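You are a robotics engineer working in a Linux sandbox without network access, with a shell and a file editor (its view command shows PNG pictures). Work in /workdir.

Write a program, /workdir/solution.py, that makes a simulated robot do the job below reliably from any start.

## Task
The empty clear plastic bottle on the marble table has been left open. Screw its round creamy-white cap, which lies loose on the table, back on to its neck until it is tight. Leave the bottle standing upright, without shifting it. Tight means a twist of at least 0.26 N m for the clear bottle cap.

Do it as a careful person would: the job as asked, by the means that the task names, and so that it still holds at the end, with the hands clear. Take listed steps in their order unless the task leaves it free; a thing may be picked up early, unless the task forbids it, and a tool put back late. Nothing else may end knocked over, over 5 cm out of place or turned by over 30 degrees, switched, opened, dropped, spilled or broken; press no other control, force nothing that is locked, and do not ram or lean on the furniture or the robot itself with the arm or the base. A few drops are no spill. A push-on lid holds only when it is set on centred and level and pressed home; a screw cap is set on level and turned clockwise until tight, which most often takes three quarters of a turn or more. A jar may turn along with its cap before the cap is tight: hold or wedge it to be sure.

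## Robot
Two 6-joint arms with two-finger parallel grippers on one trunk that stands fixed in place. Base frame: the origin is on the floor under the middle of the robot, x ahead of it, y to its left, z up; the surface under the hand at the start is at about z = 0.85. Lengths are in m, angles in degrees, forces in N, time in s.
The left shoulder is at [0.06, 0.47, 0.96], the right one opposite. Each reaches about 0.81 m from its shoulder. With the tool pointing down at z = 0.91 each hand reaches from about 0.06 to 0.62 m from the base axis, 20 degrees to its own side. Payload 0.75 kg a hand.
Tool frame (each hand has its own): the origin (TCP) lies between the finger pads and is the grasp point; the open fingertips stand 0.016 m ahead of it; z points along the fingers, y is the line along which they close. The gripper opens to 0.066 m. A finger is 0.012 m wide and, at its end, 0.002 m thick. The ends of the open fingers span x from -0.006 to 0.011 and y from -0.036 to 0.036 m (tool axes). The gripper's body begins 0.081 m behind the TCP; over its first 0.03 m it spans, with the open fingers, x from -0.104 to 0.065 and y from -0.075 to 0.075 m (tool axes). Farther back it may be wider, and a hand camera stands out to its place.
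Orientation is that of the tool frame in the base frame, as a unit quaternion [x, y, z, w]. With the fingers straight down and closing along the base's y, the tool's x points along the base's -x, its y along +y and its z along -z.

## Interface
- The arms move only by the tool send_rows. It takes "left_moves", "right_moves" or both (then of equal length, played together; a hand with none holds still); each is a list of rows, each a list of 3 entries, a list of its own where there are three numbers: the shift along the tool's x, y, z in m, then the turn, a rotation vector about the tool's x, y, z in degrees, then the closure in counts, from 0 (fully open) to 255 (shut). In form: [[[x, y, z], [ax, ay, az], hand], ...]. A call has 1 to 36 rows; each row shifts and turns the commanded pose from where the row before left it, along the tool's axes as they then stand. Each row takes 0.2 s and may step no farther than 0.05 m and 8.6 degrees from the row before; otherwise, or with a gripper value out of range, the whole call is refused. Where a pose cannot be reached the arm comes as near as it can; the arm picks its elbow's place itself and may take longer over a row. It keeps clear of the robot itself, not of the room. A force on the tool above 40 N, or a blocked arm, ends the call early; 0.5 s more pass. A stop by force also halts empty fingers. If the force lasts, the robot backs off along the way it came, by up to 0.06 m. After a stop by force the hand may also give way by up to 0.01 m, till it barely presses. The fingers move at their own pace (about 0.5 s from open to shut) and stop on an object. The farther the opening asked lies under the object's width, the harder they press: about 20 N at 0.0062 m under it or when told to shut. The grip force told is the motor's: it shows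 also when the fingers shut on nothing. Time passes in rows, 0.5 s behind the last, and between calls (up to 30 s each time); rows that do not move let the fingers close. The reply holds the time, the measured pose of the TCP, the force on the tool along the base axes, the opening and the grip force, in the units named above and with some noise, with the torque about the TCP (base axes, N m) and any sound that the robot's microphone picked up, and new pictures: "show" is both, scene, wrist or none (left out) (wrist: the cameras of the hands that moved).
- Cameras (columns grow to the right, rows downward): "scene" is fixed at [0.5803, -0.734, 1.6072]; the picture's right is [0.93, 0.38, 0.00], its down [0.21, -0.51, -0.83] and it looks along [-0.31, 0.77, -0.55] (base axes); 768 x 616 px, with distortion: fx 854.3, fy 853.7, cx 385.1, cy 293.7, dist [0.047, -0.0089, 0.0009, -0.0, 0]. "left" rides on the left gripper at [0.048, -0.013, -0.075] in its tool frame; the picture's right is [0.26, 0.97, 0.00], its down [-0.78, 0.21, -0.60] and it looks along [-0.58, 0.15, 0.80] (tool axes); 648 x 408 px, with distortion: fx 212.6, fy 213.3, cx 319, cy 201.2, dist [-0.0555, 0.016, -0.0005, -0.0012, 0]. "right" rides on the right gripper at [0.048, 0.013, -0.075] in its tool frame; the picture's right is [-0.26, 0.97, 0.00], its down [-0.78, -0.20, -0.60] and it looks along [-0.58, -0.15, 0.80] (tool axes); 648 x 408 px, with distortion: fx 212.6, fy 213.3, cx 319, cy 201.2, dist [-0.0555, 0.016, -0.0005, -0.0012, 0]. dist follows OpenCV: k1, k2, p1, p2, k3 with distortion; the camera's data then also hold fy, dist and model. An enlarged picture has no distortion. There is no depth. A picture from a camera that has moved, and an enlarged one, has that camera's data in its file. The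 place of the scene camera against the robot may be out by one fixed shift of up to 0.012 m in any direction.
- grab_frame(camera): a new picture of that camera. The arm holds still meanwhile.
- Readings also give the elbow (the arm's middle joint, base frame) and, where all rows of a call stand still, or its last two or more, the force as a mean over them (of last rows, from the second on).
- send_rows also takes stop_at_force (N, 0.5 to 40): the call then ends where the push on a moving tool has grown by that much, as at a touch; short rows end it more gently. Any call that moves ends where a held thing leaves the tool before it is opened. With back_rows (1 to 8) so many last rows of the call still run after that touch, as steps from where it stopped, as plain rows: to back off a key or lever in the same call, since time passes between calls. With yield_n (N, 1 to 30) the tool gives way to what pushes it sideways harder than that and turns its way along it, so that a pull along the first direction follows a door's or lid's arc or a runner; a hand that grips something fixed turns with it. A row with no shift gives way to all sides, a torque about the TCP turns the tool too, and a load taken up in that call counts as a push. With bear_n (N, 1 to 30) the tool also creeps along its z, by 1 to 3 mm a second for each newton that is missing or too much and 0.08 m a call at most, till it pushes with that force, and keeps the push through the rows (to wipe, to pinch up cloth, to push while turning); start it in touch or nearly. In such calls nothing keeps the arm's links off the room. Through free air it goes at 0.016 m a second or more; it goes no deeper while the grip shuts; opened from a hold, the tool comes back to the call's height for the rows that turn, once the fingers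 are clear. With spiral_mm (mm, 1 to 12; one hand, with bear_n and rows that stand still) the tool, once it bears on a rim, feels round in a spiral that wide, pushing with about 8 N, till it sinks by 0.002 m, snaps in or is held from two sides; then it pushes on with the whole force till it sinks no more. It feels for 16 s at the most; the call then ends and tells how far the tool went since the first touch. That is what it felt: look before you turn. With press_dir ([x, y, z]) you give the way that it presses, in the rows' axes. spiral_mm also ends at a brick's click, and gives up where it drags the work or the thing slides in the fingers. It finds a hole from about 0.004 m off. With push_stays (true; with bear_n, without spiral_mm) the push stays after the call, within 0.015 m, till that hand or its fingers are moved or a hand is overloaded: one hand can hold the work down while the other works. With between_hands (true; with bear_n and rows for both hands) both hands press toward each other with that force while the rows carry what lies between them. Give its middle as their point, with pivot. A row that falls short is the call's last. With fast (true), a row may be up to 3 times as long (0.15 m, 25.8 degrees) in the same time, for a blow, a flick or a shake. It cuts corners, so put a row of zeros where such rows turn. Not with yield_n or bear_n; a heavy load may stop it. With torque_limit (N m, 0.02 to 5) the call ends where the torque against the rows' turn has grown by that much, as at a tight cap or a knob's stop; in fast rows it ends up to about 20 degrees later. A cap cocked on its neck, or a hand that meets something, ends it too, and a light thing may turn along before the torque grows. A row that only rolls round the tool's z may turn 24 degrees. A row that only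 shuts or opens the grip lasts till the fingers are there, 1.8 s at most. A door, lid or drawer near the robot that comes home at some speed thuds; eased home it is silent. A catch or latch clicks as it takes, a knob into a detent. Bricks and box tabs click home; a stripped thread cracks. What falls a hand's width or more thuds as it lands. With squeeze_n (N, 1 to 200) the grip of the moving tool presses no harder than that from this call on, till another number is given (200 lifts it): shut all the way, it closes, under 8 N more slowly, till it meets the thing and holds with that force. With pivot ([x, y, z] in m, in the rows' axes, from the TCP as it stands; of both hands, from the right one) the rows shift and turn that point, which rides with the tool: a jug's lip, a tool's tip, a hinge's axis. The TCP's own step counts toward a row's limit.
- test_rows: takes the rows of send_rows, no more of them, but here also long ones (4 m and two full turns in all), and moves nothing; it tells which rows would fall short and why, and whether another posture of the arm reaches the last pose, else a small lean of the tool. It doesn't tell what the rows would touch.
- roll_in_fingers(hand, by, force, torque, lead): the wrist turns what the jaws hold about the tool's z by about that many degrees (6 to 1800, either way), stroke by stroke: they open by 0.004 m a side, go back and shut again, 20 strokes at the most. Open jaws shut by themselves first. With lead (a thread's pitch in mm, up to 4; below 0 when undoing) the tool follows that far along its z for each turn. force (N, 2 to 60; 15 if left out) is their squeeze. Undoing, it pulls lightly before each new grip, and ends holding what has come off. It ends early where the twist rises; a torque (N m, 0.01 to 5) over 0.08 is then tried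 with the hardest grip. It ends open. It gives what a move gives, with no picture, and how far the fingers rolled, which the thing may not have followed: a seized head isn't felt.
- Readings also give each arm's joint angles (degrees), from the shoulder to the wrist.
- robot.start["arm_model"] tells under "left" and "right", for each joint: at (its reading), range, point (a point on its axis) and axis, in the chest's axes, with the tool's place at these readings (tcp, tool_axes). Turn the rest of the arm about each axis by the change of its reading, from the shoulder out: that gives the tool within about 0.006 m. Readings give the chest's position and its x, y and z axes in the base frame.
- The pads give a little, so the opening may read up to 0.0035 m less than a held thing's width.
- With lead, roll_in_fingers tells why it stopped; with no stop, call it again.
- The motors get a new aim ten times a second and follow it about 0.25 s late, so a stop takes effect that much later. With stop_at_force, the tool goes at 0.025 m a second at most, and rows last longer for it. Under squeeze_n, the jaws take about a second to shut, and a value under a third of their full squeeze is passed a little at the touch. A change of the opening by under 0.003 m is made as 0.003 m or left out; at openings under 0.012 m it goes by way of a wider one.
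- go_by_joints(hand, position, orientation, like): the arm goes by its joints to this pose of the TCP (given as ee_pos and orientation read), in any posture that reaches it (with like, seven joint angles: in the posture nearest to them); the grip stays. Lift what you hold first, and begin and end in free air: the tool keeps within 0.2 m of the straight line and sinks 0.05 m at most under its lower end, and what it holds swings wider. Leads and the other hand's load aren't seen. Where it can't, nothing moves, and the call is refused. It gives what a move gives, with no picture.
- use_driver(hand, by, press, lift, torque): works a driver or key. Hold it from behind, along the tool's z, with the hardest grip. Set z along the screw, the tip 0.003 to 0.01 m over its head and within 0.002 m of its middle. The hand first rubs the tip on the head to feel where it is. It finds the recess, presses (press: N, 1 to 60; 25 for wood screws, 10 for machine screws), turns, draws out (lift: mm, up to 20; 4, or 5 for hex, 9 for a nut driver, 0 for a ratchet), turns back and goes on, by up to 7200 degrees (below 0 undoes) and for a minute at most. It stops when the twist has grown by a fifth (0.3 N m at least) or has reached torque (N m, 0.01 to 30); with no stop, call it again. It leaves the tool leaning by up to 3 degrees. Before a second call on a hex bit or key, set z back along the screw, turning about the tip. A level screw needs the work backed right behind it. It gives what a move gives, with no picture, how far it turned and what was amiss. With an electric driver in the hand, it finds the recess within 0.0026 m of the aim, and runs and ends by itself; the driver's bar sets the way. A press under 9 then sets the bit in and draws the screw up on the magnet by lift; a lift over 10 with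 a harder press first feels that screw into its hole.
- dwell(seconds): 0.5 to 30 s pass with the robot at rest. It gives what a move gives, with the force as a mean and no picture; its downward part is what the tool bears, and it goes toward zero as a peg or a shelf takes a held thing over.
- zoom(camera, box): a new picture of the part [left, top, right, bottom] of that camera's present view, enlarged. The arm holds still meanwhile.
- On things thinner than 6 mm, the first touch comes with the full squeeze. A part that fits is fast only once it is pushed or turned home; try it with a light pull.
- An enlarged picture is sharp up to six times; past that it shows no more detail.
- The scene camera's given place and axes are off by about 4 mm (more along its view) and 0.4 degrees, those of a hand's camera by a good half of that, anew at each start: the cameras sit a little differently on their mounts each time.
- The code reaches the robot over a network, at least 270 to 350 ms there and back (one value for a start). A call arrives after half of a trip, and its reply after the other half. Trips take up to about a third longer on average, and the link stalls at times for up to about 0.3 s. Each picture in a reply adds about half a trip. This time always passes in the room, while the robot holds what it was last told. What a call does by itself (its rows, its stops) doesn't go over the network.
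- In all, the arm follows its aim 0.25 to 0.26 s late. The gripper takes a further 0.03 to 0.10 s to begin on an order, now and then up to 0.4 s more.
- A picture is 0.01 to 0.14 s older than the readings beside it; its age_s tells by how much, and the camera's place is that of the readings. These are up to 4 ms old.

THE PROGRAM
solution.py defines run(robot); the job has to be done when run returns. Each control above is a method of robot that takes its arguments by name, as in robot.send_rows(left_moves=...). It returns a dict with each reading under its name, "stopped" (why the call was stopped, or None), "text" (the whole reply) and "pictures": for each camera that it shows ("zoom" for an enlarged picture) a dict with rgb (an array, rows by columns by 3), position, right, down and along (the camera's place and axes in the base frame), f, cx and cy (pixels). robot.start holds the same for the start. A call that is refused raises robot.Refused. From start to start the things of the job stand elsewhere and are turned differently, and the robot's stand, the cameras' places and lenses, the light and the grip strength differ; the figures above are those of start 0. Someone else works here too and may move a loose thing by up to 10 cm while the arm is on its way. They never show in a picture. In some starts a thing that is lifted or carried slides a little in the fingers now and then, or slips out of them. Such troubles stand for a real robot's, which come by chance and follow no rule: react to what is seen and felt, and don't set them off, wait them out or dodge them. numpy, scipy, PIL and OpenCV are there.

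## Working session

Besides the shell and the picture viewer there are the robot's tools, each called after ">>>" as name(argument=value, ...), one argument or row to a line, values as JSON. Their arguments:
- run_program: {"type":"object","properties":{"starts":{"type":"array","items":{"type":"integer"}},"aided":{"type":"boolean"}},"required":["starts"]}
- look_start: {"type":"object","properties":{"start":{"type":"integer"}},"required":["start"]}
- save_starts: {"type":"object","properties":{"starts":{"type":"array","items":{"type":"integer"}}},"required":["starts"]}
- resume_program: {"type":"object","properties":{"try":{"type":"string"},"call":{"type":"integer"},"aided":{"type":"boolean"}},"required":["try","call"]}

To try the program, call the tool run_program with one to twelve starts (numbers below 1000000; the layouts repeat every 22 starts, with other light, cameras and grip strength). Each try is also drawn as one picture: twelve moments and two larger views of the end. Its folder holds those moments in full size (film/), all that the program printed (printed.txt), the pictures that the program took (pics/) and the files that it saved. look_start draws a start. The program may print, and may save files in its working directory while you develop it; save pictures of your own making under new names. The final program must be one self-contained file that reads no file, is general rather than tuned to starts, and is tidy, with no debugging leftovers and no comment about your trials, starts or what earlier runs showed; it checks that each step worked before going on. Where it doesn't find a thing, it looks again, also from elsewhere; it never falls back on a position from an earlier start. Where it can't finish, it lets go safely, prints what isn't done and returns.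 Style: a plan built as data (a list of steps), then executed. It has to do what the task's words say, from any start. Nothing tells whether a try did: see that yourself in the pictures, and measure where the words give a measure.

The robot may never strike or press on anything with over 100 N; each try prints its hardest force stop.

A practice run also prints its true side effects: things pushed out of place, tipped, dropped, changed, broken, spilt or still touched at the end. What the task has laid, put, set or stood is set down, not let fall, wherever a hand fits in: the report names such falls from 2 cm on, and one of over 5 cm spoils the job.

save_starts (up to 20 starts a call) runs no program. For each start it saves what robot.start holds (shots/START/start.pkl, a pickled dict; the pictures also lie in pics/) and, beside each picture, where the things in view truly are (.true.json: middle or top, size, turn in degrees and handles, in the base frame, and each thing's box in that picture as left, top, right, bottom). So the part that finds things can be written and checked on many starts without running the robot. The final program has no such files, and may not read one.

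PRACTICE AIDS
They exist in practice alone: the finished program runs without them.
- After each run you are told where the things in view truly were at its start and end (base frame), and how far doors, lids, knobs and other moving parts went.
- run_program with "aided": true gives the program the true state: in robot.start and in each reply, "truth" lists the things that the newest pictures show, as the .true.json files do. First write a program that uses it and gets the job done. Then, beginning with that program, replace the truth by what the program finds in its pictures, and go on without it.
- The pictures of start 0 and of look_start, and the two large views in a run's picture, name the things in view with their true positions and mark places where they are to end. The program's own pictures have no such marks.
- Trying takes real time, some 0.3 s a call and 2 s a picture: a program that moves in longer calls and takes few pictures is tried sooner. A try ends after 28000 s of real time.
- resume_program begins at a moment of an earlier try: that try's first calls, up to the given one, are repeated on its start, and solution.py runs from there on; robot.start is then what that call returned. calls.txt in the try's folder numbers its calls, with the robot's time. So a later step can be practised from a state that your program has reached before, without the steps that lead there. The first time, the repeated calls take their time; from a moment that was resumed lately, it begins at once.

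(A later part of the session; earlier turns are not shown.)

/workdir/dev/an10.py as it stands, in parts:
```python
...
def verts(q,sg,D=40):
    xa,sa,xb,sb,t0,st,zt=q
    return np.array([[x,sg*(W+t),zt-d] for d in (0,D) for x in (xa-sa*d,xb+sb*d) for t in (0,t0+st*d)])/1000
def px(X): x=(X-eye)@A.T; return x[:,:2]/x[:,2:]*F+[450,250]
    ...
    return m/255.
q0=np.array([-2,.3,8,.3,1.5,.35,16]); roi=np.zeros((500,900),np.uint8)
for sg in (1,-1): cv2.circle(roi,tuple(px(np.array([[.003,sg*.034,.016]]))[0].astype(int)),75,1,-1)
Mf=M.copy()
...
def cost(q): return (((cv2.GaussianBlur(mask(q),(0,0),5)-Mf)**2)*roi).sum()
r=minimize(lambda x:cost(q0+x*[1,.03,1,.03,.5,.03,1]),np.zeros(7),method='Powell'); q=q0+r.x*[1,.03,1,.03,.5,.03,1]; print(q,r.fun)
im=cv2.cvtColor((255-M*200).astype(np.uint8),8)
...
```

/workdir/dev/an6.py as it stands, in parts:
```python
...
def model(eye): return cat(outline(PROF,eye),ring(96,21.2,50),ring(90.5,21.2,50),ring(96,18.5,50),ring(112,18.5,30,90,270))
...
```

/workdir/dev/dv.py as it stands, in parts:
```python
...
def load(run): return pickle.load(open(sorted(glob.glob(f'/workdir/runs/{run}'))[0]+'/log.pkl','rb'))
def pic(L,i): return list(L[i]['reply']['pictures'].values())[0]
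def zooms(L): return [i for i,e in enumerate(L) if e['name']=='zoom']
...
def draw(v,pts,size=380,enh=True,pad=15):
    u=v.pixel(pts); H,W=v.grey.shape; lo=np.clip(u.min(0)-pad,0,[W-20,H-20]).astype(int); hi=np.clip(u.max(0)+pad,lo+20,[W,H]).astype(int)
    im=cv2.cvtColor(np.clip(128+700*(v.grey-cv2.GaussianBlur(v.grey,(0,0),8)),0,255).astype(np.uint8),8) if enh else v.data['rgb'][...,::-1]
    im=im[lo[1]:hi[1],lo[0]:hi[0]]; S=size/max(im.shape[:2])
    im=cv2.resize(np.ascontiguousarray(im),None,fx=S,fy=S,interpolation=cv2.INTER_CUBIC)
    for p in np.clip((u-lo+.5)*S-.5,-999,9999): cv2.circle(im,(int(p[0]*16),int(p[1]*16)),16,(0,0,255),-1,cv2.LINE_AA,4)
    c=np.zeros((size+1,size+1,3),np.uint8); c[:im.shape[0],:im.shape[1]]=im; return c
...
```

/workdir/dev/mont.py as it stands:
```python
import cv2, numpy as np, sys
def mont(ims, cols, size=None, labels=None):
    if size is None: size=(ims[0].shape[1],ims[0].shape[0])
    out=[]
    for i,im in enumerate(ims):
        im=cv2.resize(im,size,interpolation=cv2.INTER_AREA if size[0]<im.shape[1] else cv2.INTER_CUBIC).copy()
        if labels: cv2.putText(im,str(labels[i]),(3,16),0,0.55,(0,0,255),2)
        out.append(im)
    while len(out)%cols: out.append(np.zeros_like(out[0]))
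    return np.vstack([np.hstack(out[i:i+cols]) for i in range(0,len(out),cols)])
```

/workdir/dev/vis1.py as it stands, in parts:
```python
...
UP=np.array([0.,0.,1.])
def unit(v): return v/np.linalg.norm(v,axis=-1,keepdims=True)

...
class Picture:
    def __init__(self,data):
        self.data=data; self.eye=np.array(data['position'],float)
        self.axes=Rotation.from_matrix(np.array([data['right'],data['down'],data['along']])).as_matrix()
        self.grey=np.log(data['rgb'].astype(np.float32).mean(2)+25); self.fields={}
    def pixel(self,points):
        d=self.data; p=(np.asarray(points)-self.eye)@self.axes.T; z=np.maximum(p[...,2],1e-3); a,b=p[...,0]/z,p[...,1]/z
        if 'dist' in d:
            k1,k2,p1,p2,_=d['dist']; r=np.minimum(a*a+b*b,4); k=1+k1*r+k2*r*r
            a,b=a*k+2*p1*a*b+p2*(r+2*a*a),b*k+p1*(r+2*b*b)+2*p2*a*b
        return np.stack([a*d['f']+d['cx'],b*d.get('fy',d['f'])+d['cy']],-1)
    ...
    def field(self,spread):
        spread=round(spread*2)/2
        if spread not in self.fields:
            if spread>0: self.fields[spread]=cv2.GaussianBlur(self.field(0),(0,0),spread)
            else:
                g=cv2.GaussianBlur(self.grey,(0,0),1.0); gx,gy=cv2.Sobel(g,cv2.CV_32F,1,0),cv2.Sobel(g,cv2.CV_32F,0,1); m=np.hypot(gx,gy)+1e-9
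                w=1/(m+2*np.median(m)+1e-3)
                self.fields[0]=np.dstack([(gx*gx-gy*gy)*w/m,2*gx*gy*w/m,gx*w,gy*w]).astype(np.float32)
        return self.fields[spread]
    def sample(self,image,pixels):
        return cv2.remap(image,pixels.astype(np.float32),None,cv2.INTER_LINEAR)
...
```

View /workdir/view/a.png

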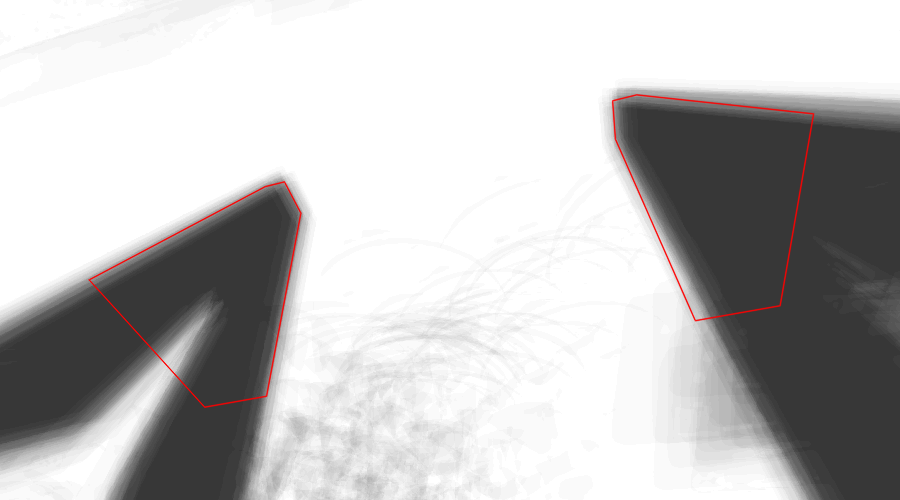

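```bash
cd /workdir; cat >> dev/vis1.py <<'E'

FINGER=dict(xa=-1.0,sa=0.22,xb=9.0,sb=0.27,t0=1.5,st=0.33,zt=16,D=35)
def finger_edges(width,eye,F=FINGER):
    "Outline of both fingertips as seen from eye (tool frame)."
    rows=[]
    for side in (1,-1):
        depth=np.repeat([0,F['D']],4)
        corners=np.array([[x,side*(width*500+t),F['zt']-d] for d in (0,F['D']) for x in (F['xa']-F['sa']*d,F['xb']+F['sb']*d) for t in (0,F['t0']+F['st']*d)])/1000
        along=unit(corners.mean(0)-eye); across=unit(np.cross(along,UP)); rays=corners-eye
        flat=np.c_[rays@across,rays@np.cross(along,across)]/(rays@along)[:,None]
        hull=cv2.convexHull((flat*1000).astype(np.float32),returnPoints=False)[:,0]
        for a,b in zip(hull,np.roll(hull,-1)):
            if depth[a] and depth[b]: continue
            n=max(2,int(np.linalg.norm(flat[a]-flat[b])*np.linalg.norm(rays[a])/(0.0015 if depth[a]+depth[b] else 0.0005)))
            for k in (np.arange(n)+0.5)/n: rows.append(np.r_[corners[a]+k*(corners[b]-corners[a]),unit(corners[b]-corners[a]),1])
    return np.array(rows)
def rigid_support(picture,model,origins,frames,spread):
    f=picture.sample(picture.field(spread),picture.pixel(origins[:,None]+model[:,:3]@frames))
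    mid=len(origins)//2; at=origins[mid]+model[:,:3]@frames[mid]
    tx,ty=unit(picture.pixel(at+1e-4*model[:,3:6]@frames[mid])-picture.pixel(at)).T
    sign=model[:,6]; plain=sign==0
    w=np.c_[plain*(ty*ty-tx*tx),plain*-2*tx*ty,sign*ty,-sign*tx].astype(np.float32)
    return np.einsum('npc,pc->np',f,w)
def fit_fingers(picture,p,R,width,sd,spread,count=400,rounds=10,seed=0,F=FINGER):
    rng=np.random.default_rng(seed); model=finger_edges(width,R.T@(picture.eye-p),F); mean=np.zeros(6); root=np.diag(sd)
    def pose(x): return p+x[:,:3],np.swapaxes(Rotation.from_rotvec(x[:,3:]).as_matrix()@R,1,2)
    for _ in range(rounds):
        x=mean+rng.standard_normal((count,6))@root.T; x[count//2]=mean
        best=x[np.argsort(-rigid_support(picture,model,*pose(x),spread).mean(1))[:count//8]]
        mean=best.mean(0); root=np.linalg.cholesky(0.7*np.cov(best.T)+0.3*root@root.T+1e-16*np.eye(6))
    o,f=pose(mean[None]); return o[0],f[0].T,rigid_support(picture,model,o,f,spread).mean()
E
cat > dev/an11.py <<'E'
from dv import *
from vis1 import *
ims=[];lab=[]
def one(L,i,h,sd,name):
    v=Picture(pic(L,i)); st=L[i]['state']; p=np.array(st[h+'_ee_pos']); R=Rotation.from_quat(st[h+'_orientation']).as_matrix(); w=st[h+'_width']; best=None
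    for seed in range(6):
        a,A,sc=fit_fingers(v,p,R,w,[sd]*3+[.03]*3,8,800,8,seed)
        a,A,sc=fit_fingers(v,a,A,w,[.001]*3+[.02]*3,1.5)
        if best is None or sc>best[2]: best=a,A,sc
    a,A,sc=best; print(name,(R.T@(a-p)*1000).round(1),np.degrees(Rotation.from_matrix(R.T@A).as_rotvec()).round(1),round(sc,2))
    ims.append(draw(v,a+finger_edges(w,A.T@(v.eye-a))[:,:3]@A.T,470,False,30)); lab.append(name)
L=load('011_start3')
for i in zooms(L): one(L,i,'right',0.012,str(i))
for s in (1,3,4,5,10,14,15,20):
    L=load(f'010_start{s}'); i=zooms(L)[-4]; one(L,i,'left' if L[i]['kw']['camera']=='right' else 'right',0.008,f'{s}:{i}')
cv2.imwrite('view/a.png',mont(ims,4,None,lab))
E
python dev/an11.py
```

```text
6 [16.4 23.4 17.2] [ 0.6 -5.5 -3.9] 0.26
10 [17.  -7.7 27.7] [-4.7 -5.4 -2.8] 0.22
14 [-20.1 -38.8  24.3] [1.  4.9 1.2] 0.32
1:55 [ 3.  20.1 -0.6] [0.1 4.5 0.7] 0.58
3:43 [-5.3 -5.1  9.4] [-7.3  2.9 -1.3] 0.61
4:50 [-7.5  3.  -4.3] [ 3.4 -9.2  1.6] 0.59
5:47 [-12.1  -7.7   4.8] [-3.6  6.4  4.3] 0.61
10:46 [-2.7 10.9 14.7] [ 3.2 10.4  1.2] 0.61
14:45 [-24.5  -6.3  -7.6] [-2.7  7.   4.7] 0.59
15:51 [-6.4  4.6  4.2] [-4.7  3.4  1.6] 0.64
20:54 [-15.6   0.9  -6.4] [10.  -5.5  2.3] 0.64
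```

View /workdir/view/a.png

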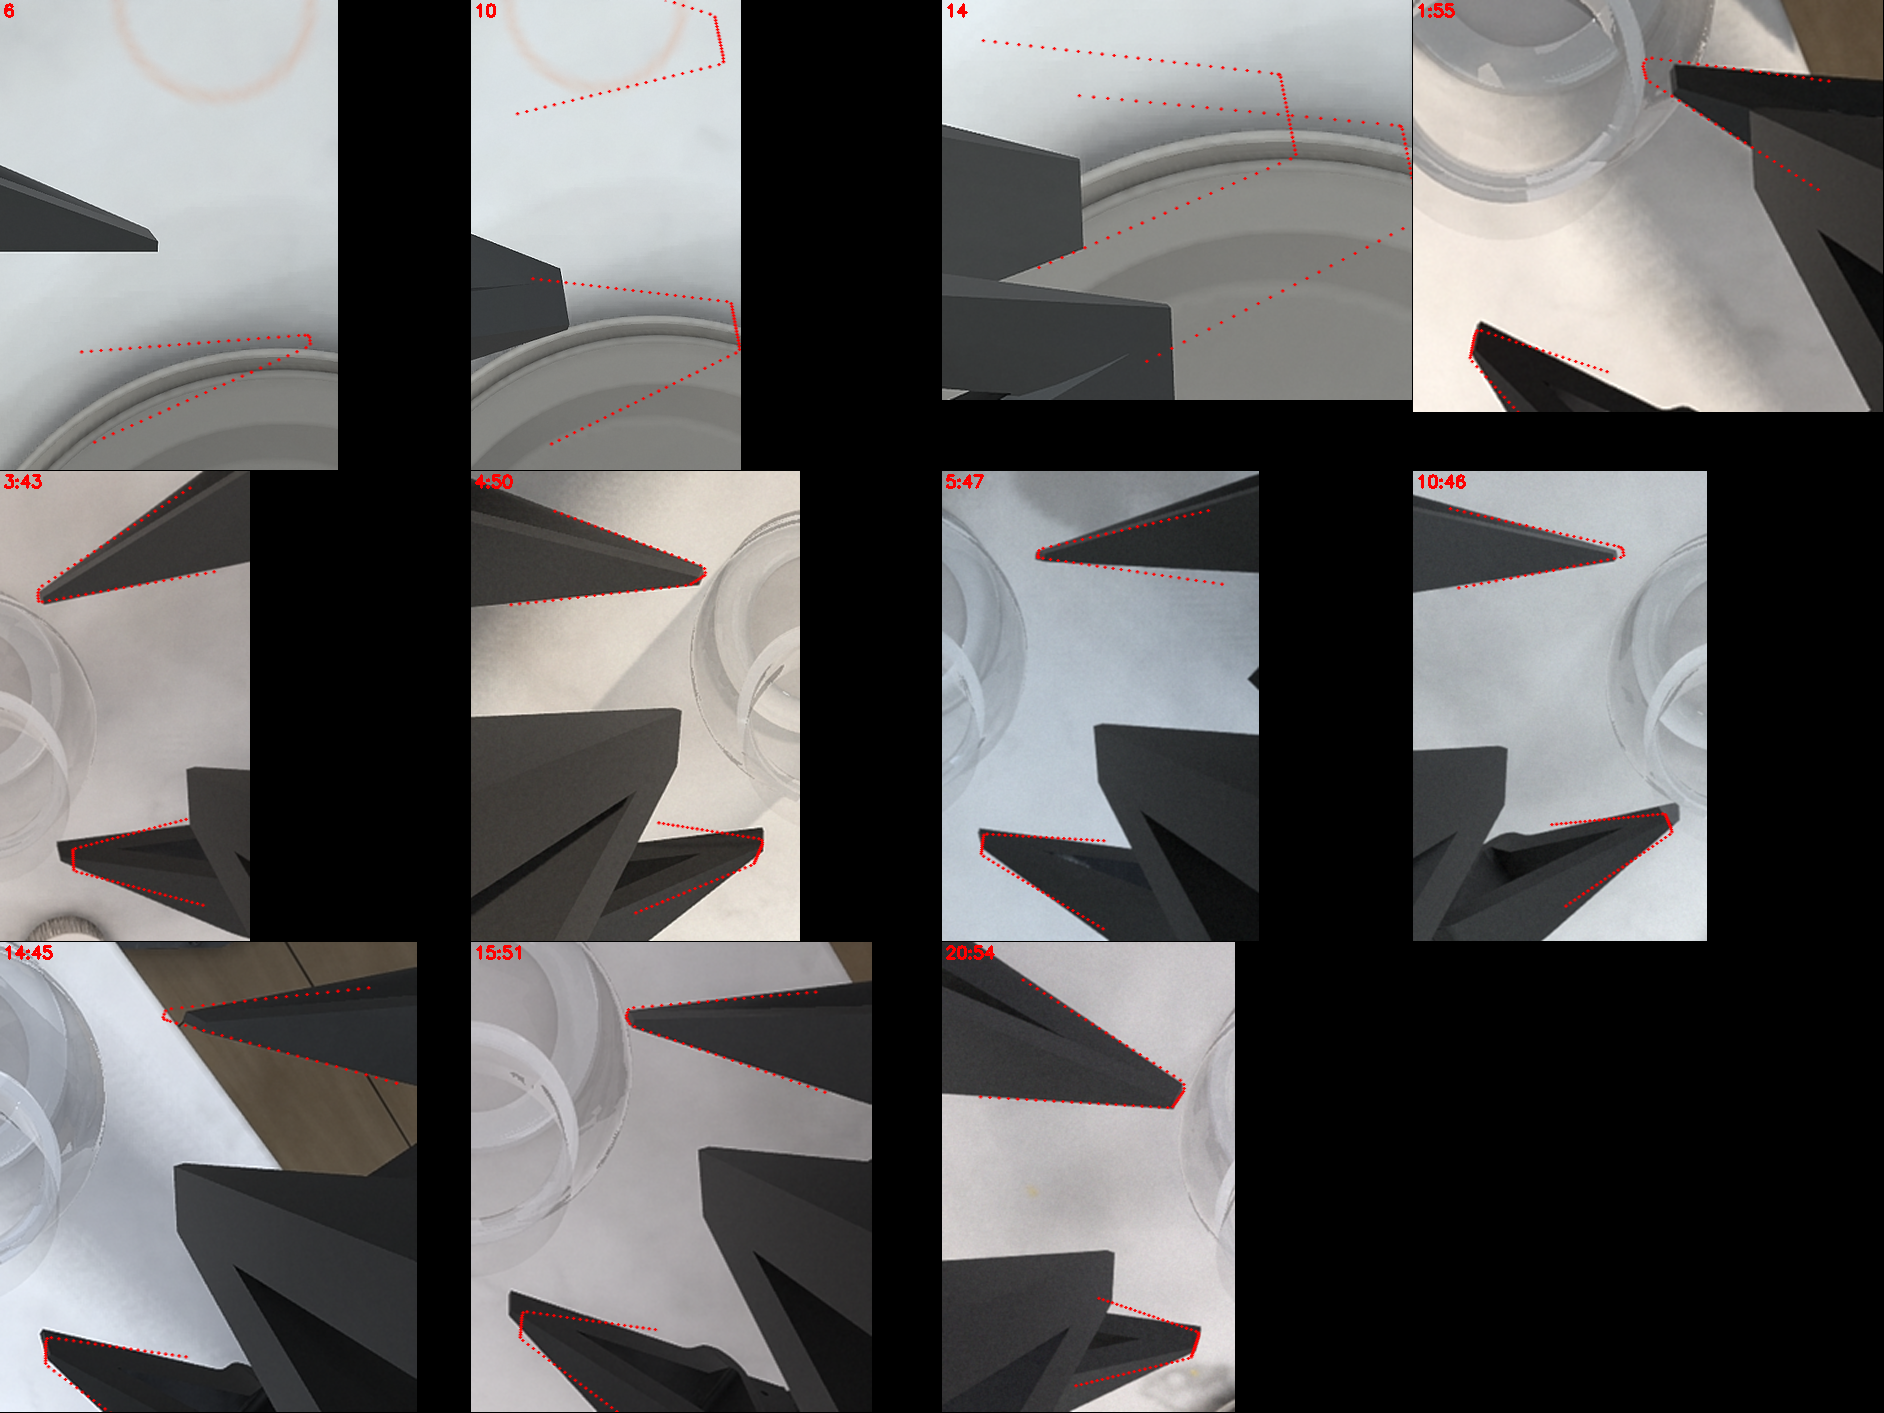

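```bash
cd /workdir; python - <<'E'
s=open('dev/vis1.py').read()
s=s.replace("def __init__(self,data):","def __init__(self,data,floor=0.001):\n        self.floor=floor").replace("2*np.median(m)+1e-3","2*np.median(m)+self.floor")
s=s.replace("side*(width*500+t)","side*(width*500+F['y0']+F['si']*d+t)").replace("zt=16,D=35","zt=16,D=35,y0=0,si=0")
open('dev/vis1.py','w').write(s)
E
cat > dev/an11.py <<'E'
from dv import *
from vis1 import *
from scipy.optimize import minimize
V=[]
for s in (1,3,4,5,10,14,15,20):
    L=load(f'010_start{s}')
    for i in (zooms(L)[-4],zooms(L)[-1]):
        h='left' if L[i]['kw']['camera']=='right' else 'right'; st=L[i]['state']
        V.append([Picture(pic(L,i),1.5),np.array(st[h+'_ee_pos']),Rotation.from_quat(st[h+'_orientation']).as_matrix(),st[h+'_width'],f'{s}:{i}'])
F=dict(FINGER); fits=[None]*len(V)
keys=['sa','sb','t0','st','si']; stp=np.array([.05,.05,.5,.05,.03])
for it in range(4):
    for k,(v,p,R,w,name) in enumerate(V):
        c=[]
        for seed in range(4 if it<2 else 1):
            a,A=fits[k][:2] if seed==0 and it else fit_fingers(v,p,R,w,[.008]*3+[.02]*3,10,600,8,seed,F)[:2]
            a,A,sc=fit_fingers(v,a,A,w,[.001]*3+[.02]*3,3,300,8,0,F)
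            c.append(fit_fingers(v,a,A,w,[.0004]*3+[.01]*3,1,300,8,0,F))
        fits[k]=max(c,key=lambda t:t[2])
    def cost(x):
        G={**F,**{k:F[k]+d for k,d in zip(keys,x*stp)}}
        return -np.mean([rigid_support(v,finger_edges(w,A.T@(v.eye-a),G),a[None],A.T[None],2).mean() for (v,p,R,w,n),(a,A,sc) in zip(V,fits)])
    r=minimize(cost,np.zeros(5),method='Nelder-Mead',options=dict(initial_simplex=np.vstack([np.zeros(5),np.eye(5)]),maxfev=80)); F.update({k:round(float(F[k]+d),3) for k,d in zip(keys,r.x*stp)}); print(F,r.fun,np.mean([f[2] for f in fits]))
ims=[]
for (v,p,R,w,name),(a,A,sc) in zip(V,fits):
    print(name,w,(R.T@(a-p)*1000).round(1),np.degrees(Rotation.from_matrix(R.T@A).as_rotvec()).round(1),round(sc,2))
    ims.append(draw(v,a+finger_edges(w,A.T@(v.eye-a),F)[:,:3]@A.T,400,False,30))
cv2.imwrite('view/a.png',mont(ims,4,None,[x[4] for x in V]))
E
time python dev/an11.py
```

```text
{'xa': -1.0, 'sa': 0.245, 'xb': 9.0, 'sb': 0.263, 't0': 1.275, 'st': 0.337, 'zt': 16, 'D': 35, 'y0': 0, 'si': 0.005} -0.22960248589515686 0.28313616
{'xa': -1.0, 'sa': 0.266, 'xb': 9.0, 'sb': 0.268, 't0': 1.084, 'st': 0.34, 'zt': 16, 'D': 35, 'y0': 0, 'si': 0.011} -0.24587349593639374 0.30526203
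{'xa': -1.0, 'sa': 0.275, 'xb': 9.0, 'sb': 0.273, 't0': 1.01, 'st': 0.338, 'zt': 16, 'D': 35, 'y0': 0, 'si': 0.016} -0.25628888607025146 0.32406196
{'xa': -1.0, 'sa': 0.286, 'xb': 9.0, 'sb': 0.278, 't0': 0.93, 'st': 0.336, 'zt': 16, 'D': 35, 'y0': 0, 'si': 0.021} -0.2612602114677429 0.33299094
1:55 0.066 [ 0.5 19.3  1.8] [-1.  16.9 -0.6] 0.35
1:67 0.0454 [-19.1   9.6  -1.8] [-2.6 10.4 -7.3] 0.33
3:43 0.0659 [ 5.7 -2.6 11.5] [-3.9  9.5  3.1] 0.37
3:58 0.0596 [ 2.2  0.4 10.5] [-7.5 11.1  1.7] 0.34
4:50 0.0659 [-10.7   3.5  -3. ] [ 3.9 -2.8  2.9] 0.31
4:62 0.0485 [-20.8   5.4  -7.1] [ 8.5 14.3  5.9] 0.27
5:47 0.066 [-11.8  -7.9   5.4] [-7.1 18.7  4. ] 0.46
5:60 0.0409 [-27.5 -11.    0.5] [-8.7 14.3 -0.3] 0.32
10:46 0.066 [ 1.  10.3 15.1] [ 3.2 20.6  0.5] 0.45
10:61 0.0658 [ 4.   8.  13.8] [ 1.4 14.4 -3.8] 0.32
14:45 0.0659 [-26.3  -6.4  -5.9] [-4.4 18.   1.4] 0.31
14:57 0.0365 [-30.7  -9.  -10.4] [ -0.9 -10.7   2.3] 0.29
15:51 0.066 [-0.3  5.9  7.3] [-4.7 14.   2.6] 0.37
15:62 0.0565 [-14.9   1.9   0.7] [-7.2 12.  -1.4] 0.29
20:54 0.0661 [-14.9   0.5  -5.4] [9.1 6.3 1.2] 0.35
20:64 0.0376 [-20.6   0.1  -6.5] [8.4 7.  1.9] 0.22
real	0m16.068s
user	0m15.892s
sys	0m0.332s
```

View /workdir/view/a.png

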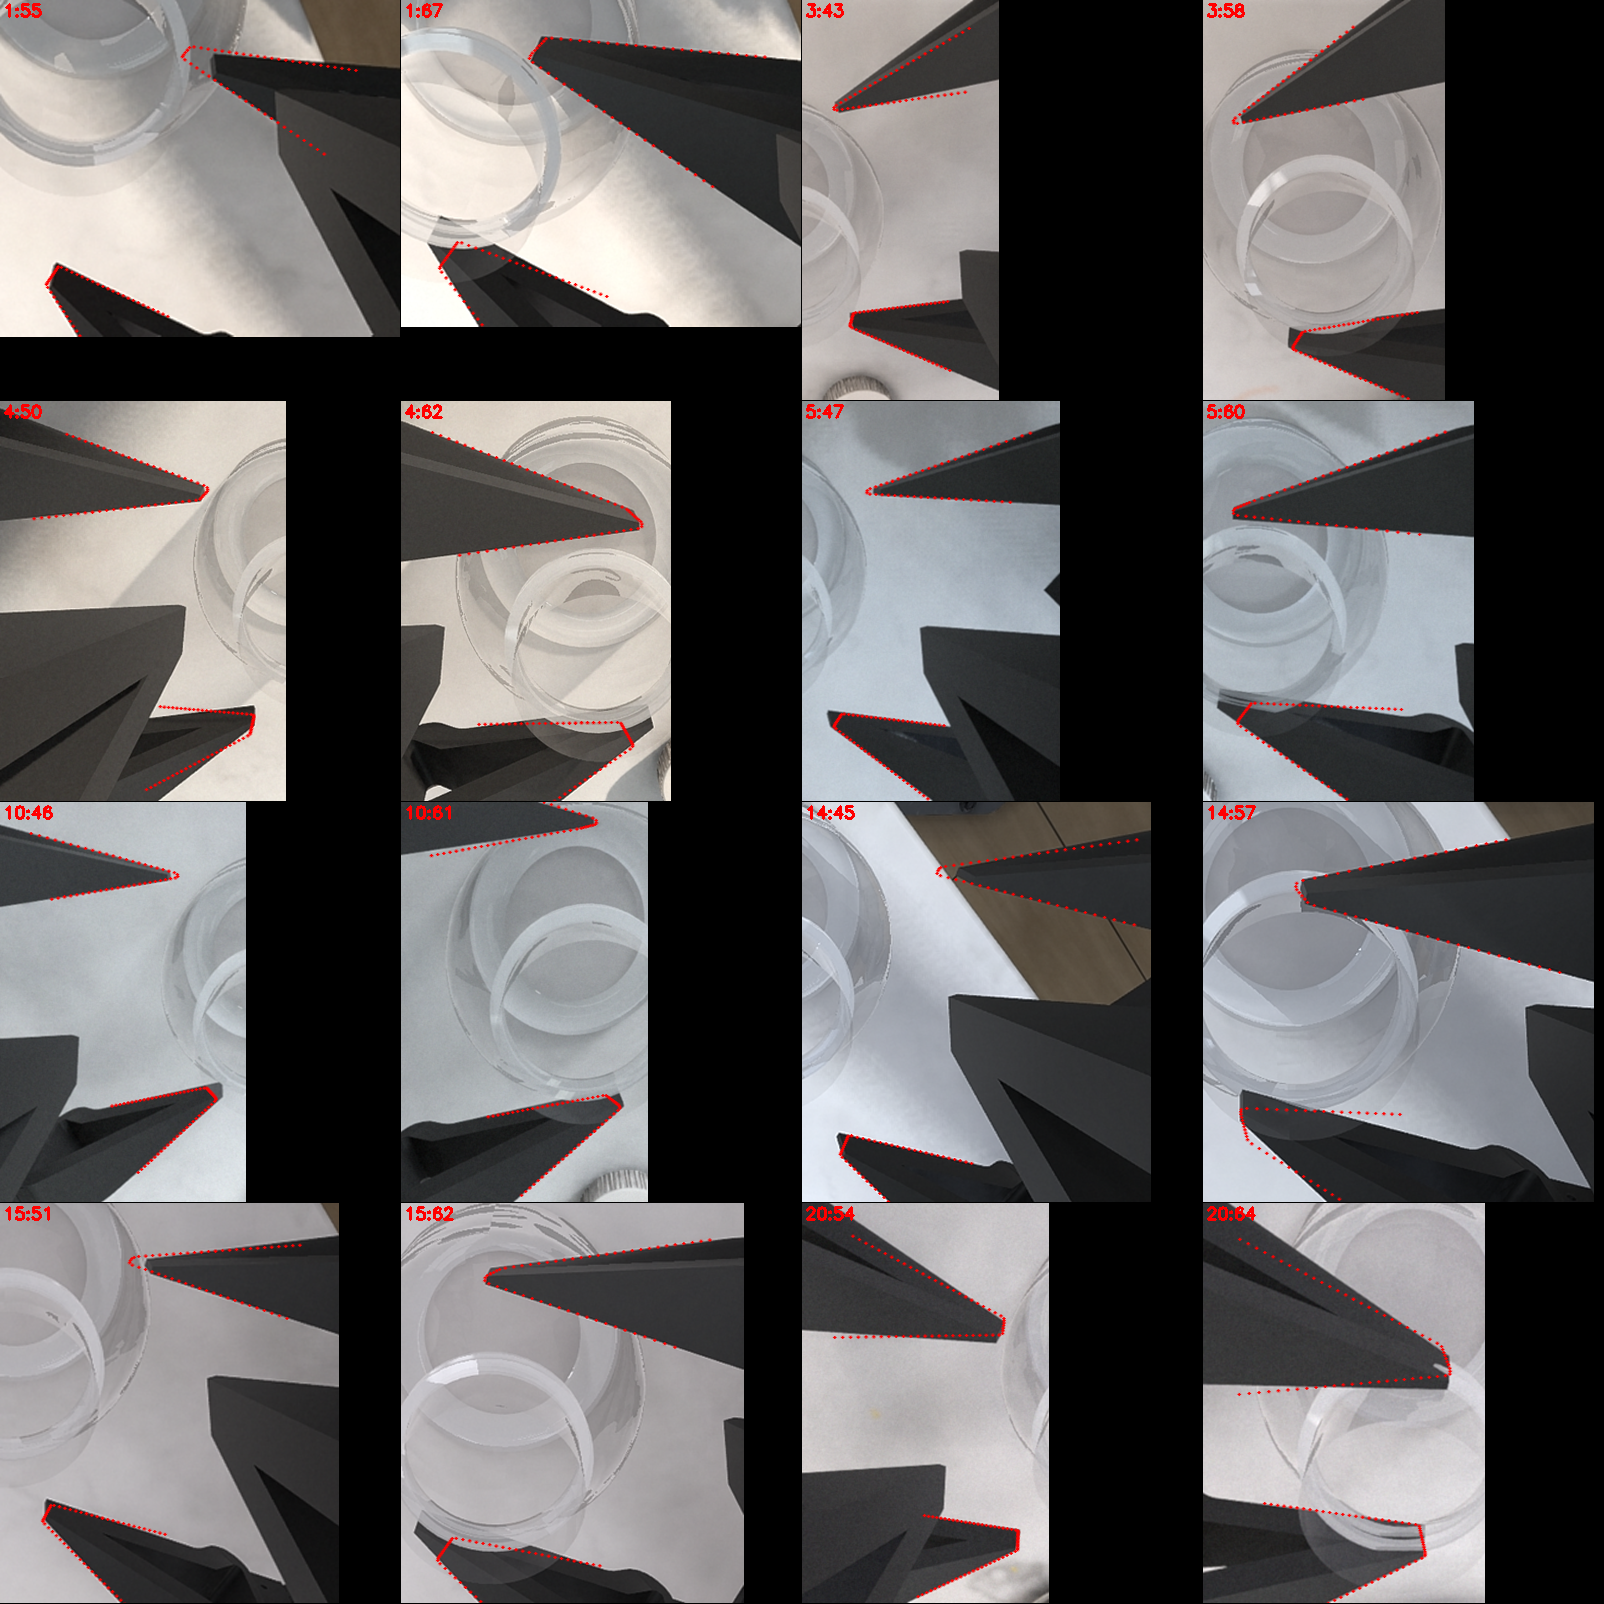

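```bash
cd /workdir; python - <<'E'
s=open('dev/an10.py').read()
s=s.replace("xa,sa,xb,sb,t0,st,zt=q","xa,sa,y0,sb,si,_,zt=q; xb=xa+10; t0=1.5; st=0.33").replace("sg*(W+t)","sg*(W+t+y0+si*d)").replace("q0=np.array([-2,.3,8,.3,1.5,.35,16])","q0=np.array([-2,.3,0,.3,0.05,.35,16])").replace("[1,.03,1,.03,.5,.03,1]","[1,.03,1,.03,.02,.03,1]").replace("method='Powell'","method='Nelder-Mead',options=dict(initial_simplex=np.vstack([np.zeros(7),np.eye(7)]),maxfev=1200)").replace(",75,1,-1",",110,1,-1")
open('dev/an10b.py','w').write(s)
E
python dev/an10b.py
for si in 0.05 0.09 0.13; do sed "s/F=dict(FINGER);/F=dict(FINGER,si=$si,sa=0.28,sb=0.28);/; s/for it in range(4)/for it in range(3)/" dev/an11.py > dev/an11b.py; python dev/an11b.py | cut -c1-170; cp view/a.png view/si$si.png; done
```

```text
[ 0.0477  0.0126 -0.0751 -0.256   0.9667  0.0005 -0.7755 -0.2051 -0.5971 -0.5771 -0.1532  0.8022  0.066 ] [0.0005 0.0004 0.0002 0.001  0.0003 0.0009 0.0007 0.001  0.001  0.001  0.0009 0.0007 0.0001]
[-1.8063  0.2847  0.8586  0.2136  0.0699  0.3672 16.8165] 120.00197101480427
{'xa': -1.0, 'sa': 0.291, 'xb': 9.0, 'sb': 0.263, 't0': 1.09, 'st': 0.352, 'zt': 16, 'D': 35, 'y0': 0, 'si': 0.054} -0.2830421030521393 0.34756204
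{'xa': -1.0, 'sa': 0.286, 'xb': 9.0, 'sb': 0.243, 't0': 1.007, 'st': 0.36, 'zt': 16, 'D': 35, 'y0': 0, 'si': 0.055} -0.29800304770469666 0.38400075
{'xa': -1.0, 'sa': 0.286, 'xb': 9.0, 'sb': 0.232, 't0': 0.92, 'st': 0.365, 'zt': 16, 'D': 35, 'y0': 0, 'si': 0.057} -0.3025035858154297 0.3917035
1:55 0.066 [-5.3 17.8 -0.2] [ 2.3  5.6 -5.5] 0.38
1:67 0.0454 [-12.1  11.8  -1.1] [ 0.4  8.5 -7.5] 0.37
3:43 0.0659 [ 1.7 -3.3 11.6] [-5.2  3.4 -1. ] 0.46
3:58 0.0596 [ 7.1  1.6 12.1] [-5.6  5.   1.3] 0.38
4:50 0.0659 [-8.7  2.8 -1.8] [3.5 9.6 3.9] 0.45
4:62 0.0485 [-8.2  1.6 -4.7] [2.7 0.5 3.6] 0.28
5:47 0.066 [-10.4  -7.5   4.8] [-4.8  6.6  3.2] 0.48
5:60 0.0409 [-18.3  -8.3   1.7] [-6.3  8.4  1.5] 0.37
10:46 0.066 [-0.7 10.4 13.7] [ 2.  13.4  3.5] 0.46
10:61 0.0658 [ 6.5  7.3 14.3] [-0.4  6.6 -1.8] 0.36
14:45 0.0659 [-23.7  -5.6  -7.9] [-1.7  6.8  1.7] 0.37
14:57 0.0365 [-27.7  -8.   -9.8] [-0.  -3.6  1.2] 0.35
15:51 0.066 [0.9 6.3 5.3] [-2.   6.7  1.3] 0.46
15:62 0.0565 [-5.7  4.5  2.4] [-3.8  7.8 -0.6] 0.31
20:54 0.0661 [-16.7   0.9  -5.6] [9.6 0.3 3.5] 0.45
20:64 0.0376 [-17.7  -1.6  -6.8] [ 8.8 -3.1  3.9] 0.33
{'xa': -1.0, 'sa': 0.276, 'xb': 9.0, 'sb': 0.244, 't0': 1.278, 'st': 0.352, 'zt': 16, 'D': 35, 'y0': 0, 'si': 0.088} -0.31289756298065186 0.39989525
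{'xa': -1.0, 'sa': 0.273, 'xb': 9.0, 'sb': 0.228, 't0': 1.143, 'st': 0.364, 'zt': 16, 'D': 35, 'y0': 0, 'si': 0.087} -0.32310545444488525 0.42757767
{'xa': -1.0, 'sa': 0.273, 'xb': 9.0, 'sb': 0.216, 't0': 1.089, 'st': 0.369, 'zt': 16, 'D': 35, 'y0': 0, 'si': 0.087} -0.32647961378097534 0.43699616
1:55 0.066 [-4.8 18.1 -0.6] [ 2.6  5.5 -6.4] 0.42
1:67 0.0454 [-6.2 13.8 -0.4] [ 2.9  5.6 -7.9] 0.41
3:43 0.0659 [ 3.3 -2.8 10.8] [-3.8 -0.7 -1.5] 0.51
3:58 0.0596 [ 4.5  1.  10.1] [-3.4 -1.2 -1.8] 0.41
4:50 0.0659 [-8.1  2.5 -2.6] [2.7 6.9 5.1] 0.52
4:62 0.0485 [-4.6  0.7 -4.3] [2.4 6.  5.6] 0.35
5:47 0.066 [-7.2 -6.7  4.1] [-2.9  0.2  4.1] 0.52
5:60 0.0409 [-8.8 -5.8  3.6] [-2.6  0.1  3.4] 0.44
10:46 0.066 [ 7.1  9.2 14.4] [-0.9  3.1  0.9] 0.49
10:61 0.0658 [ 6.6  7.2 14. ] [-1.   3.7 -0.4] 0.38
14:45 0.0659 [-21.4  -4.9  -9. ] [-0.4  2.2  1.8] 0.38
14:57 0.0365 [-25.   -7.   -9.7] [ 0.7 -0.9  0.4] 0.44
15:51 0.066 [2.8 7.  4.5] [-1.1  4.   0.8] 0.51
15:62 0.0565 [1.7 6.6 3.9] [-1.   4.2 -0.1] 0.34
20:54 0.0661 [-16.1   0.5  -5.8] [9.3 0.8 4.6] 0.51
20:64 0.0376 [-17.6  -2.   -6.6] [8.8 0.5 4.9] 0.38
{'xa': -1.0, 'sa': 0.272, 'xb': 9.0, 'sb': 0.254, 't0': 1.462, 'st': 0.341, 'zt': 16, 'D': 35, 'y0': 0, 'si': 0.124} -0.31679269671440125 0.4120193
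{'xa': -1.0, 'sa': 0.262, 'xb': 9.0, 'sb': 0.237, 't0': 1.471, 'st': 0.349, 'zt': 16, 'D': 35, 'y0': 0, 'si': 0.118} -0.32290494441986084 0.42769444
{'xa': -1.0, 'sa': 0.257, 'xb': 9.0, 'sb': 0.228, 't0': 1.484, 'st': 0.353, 'zt': 16, 'D': 35, 'y0': 0, 'si': 0.114} -0.3250068128108978 0.43338358
1:55 0.066 [-3.2 18.8 -1.1] [ 3.   5.5 -6.5] 0.42
1:67 0.0454 [-4.1 14.6 -0.4] [ 3.5  6.3 -8.7] 0.41
3:43 0.0659 [ 4.5 -2.3 10.3] [-3.1 -2.  -2.2] 0.5
3:58 0.0596 [ 5.6  1.5 10. ] [-2.7 -1.9 -2.7] 0.42
4:50 0.0659 [-7.1  2.  -3.1] [2.3 6.3 5.9] 0.51
4:62 0.0485 [-3.4  0.2 -4.4] [1.8 7.1 6.9] 0.37
5:47 0.066 [-5.9 -6.4  3.1] [-1.6 -3.7  3.8] 0.52
5:60 0.0409 [-5.7 -4.8  3.6] [-1.6 -1.8  3.1] 0.45
10:46 0.066 [ 8.2  8.7 13.6] [-1.8  0.3  1.6] 0.48
10:61 0.0658 [ 5.9  7.1 13.6] [-1.6  2.   2. ] 0.37
14:45 0.0659 [-19.6  -4.3 -10.1] [ 0.6 -1.5  2.1] 0.35
14:57 0.0365 [-23.2  -6.3 -10.2] [ 2.  -2.8 -0.5] 0.43
15:51 0.066 [4.9 7.7 3.7] [-0.3  1.6  0.6] 0.5
15:62 0.0565 [3.6 7.4 4. ] [-0.4  4.4 -0.9] 0.34
20:54 0.0661 [-15.8   0.1  -6. ] [9.1 1.7 5.7] 0.49
20:64 0.0376 [-16.7  -2.7  -6.7] [8.4 1.3 6. ] 0.38
```

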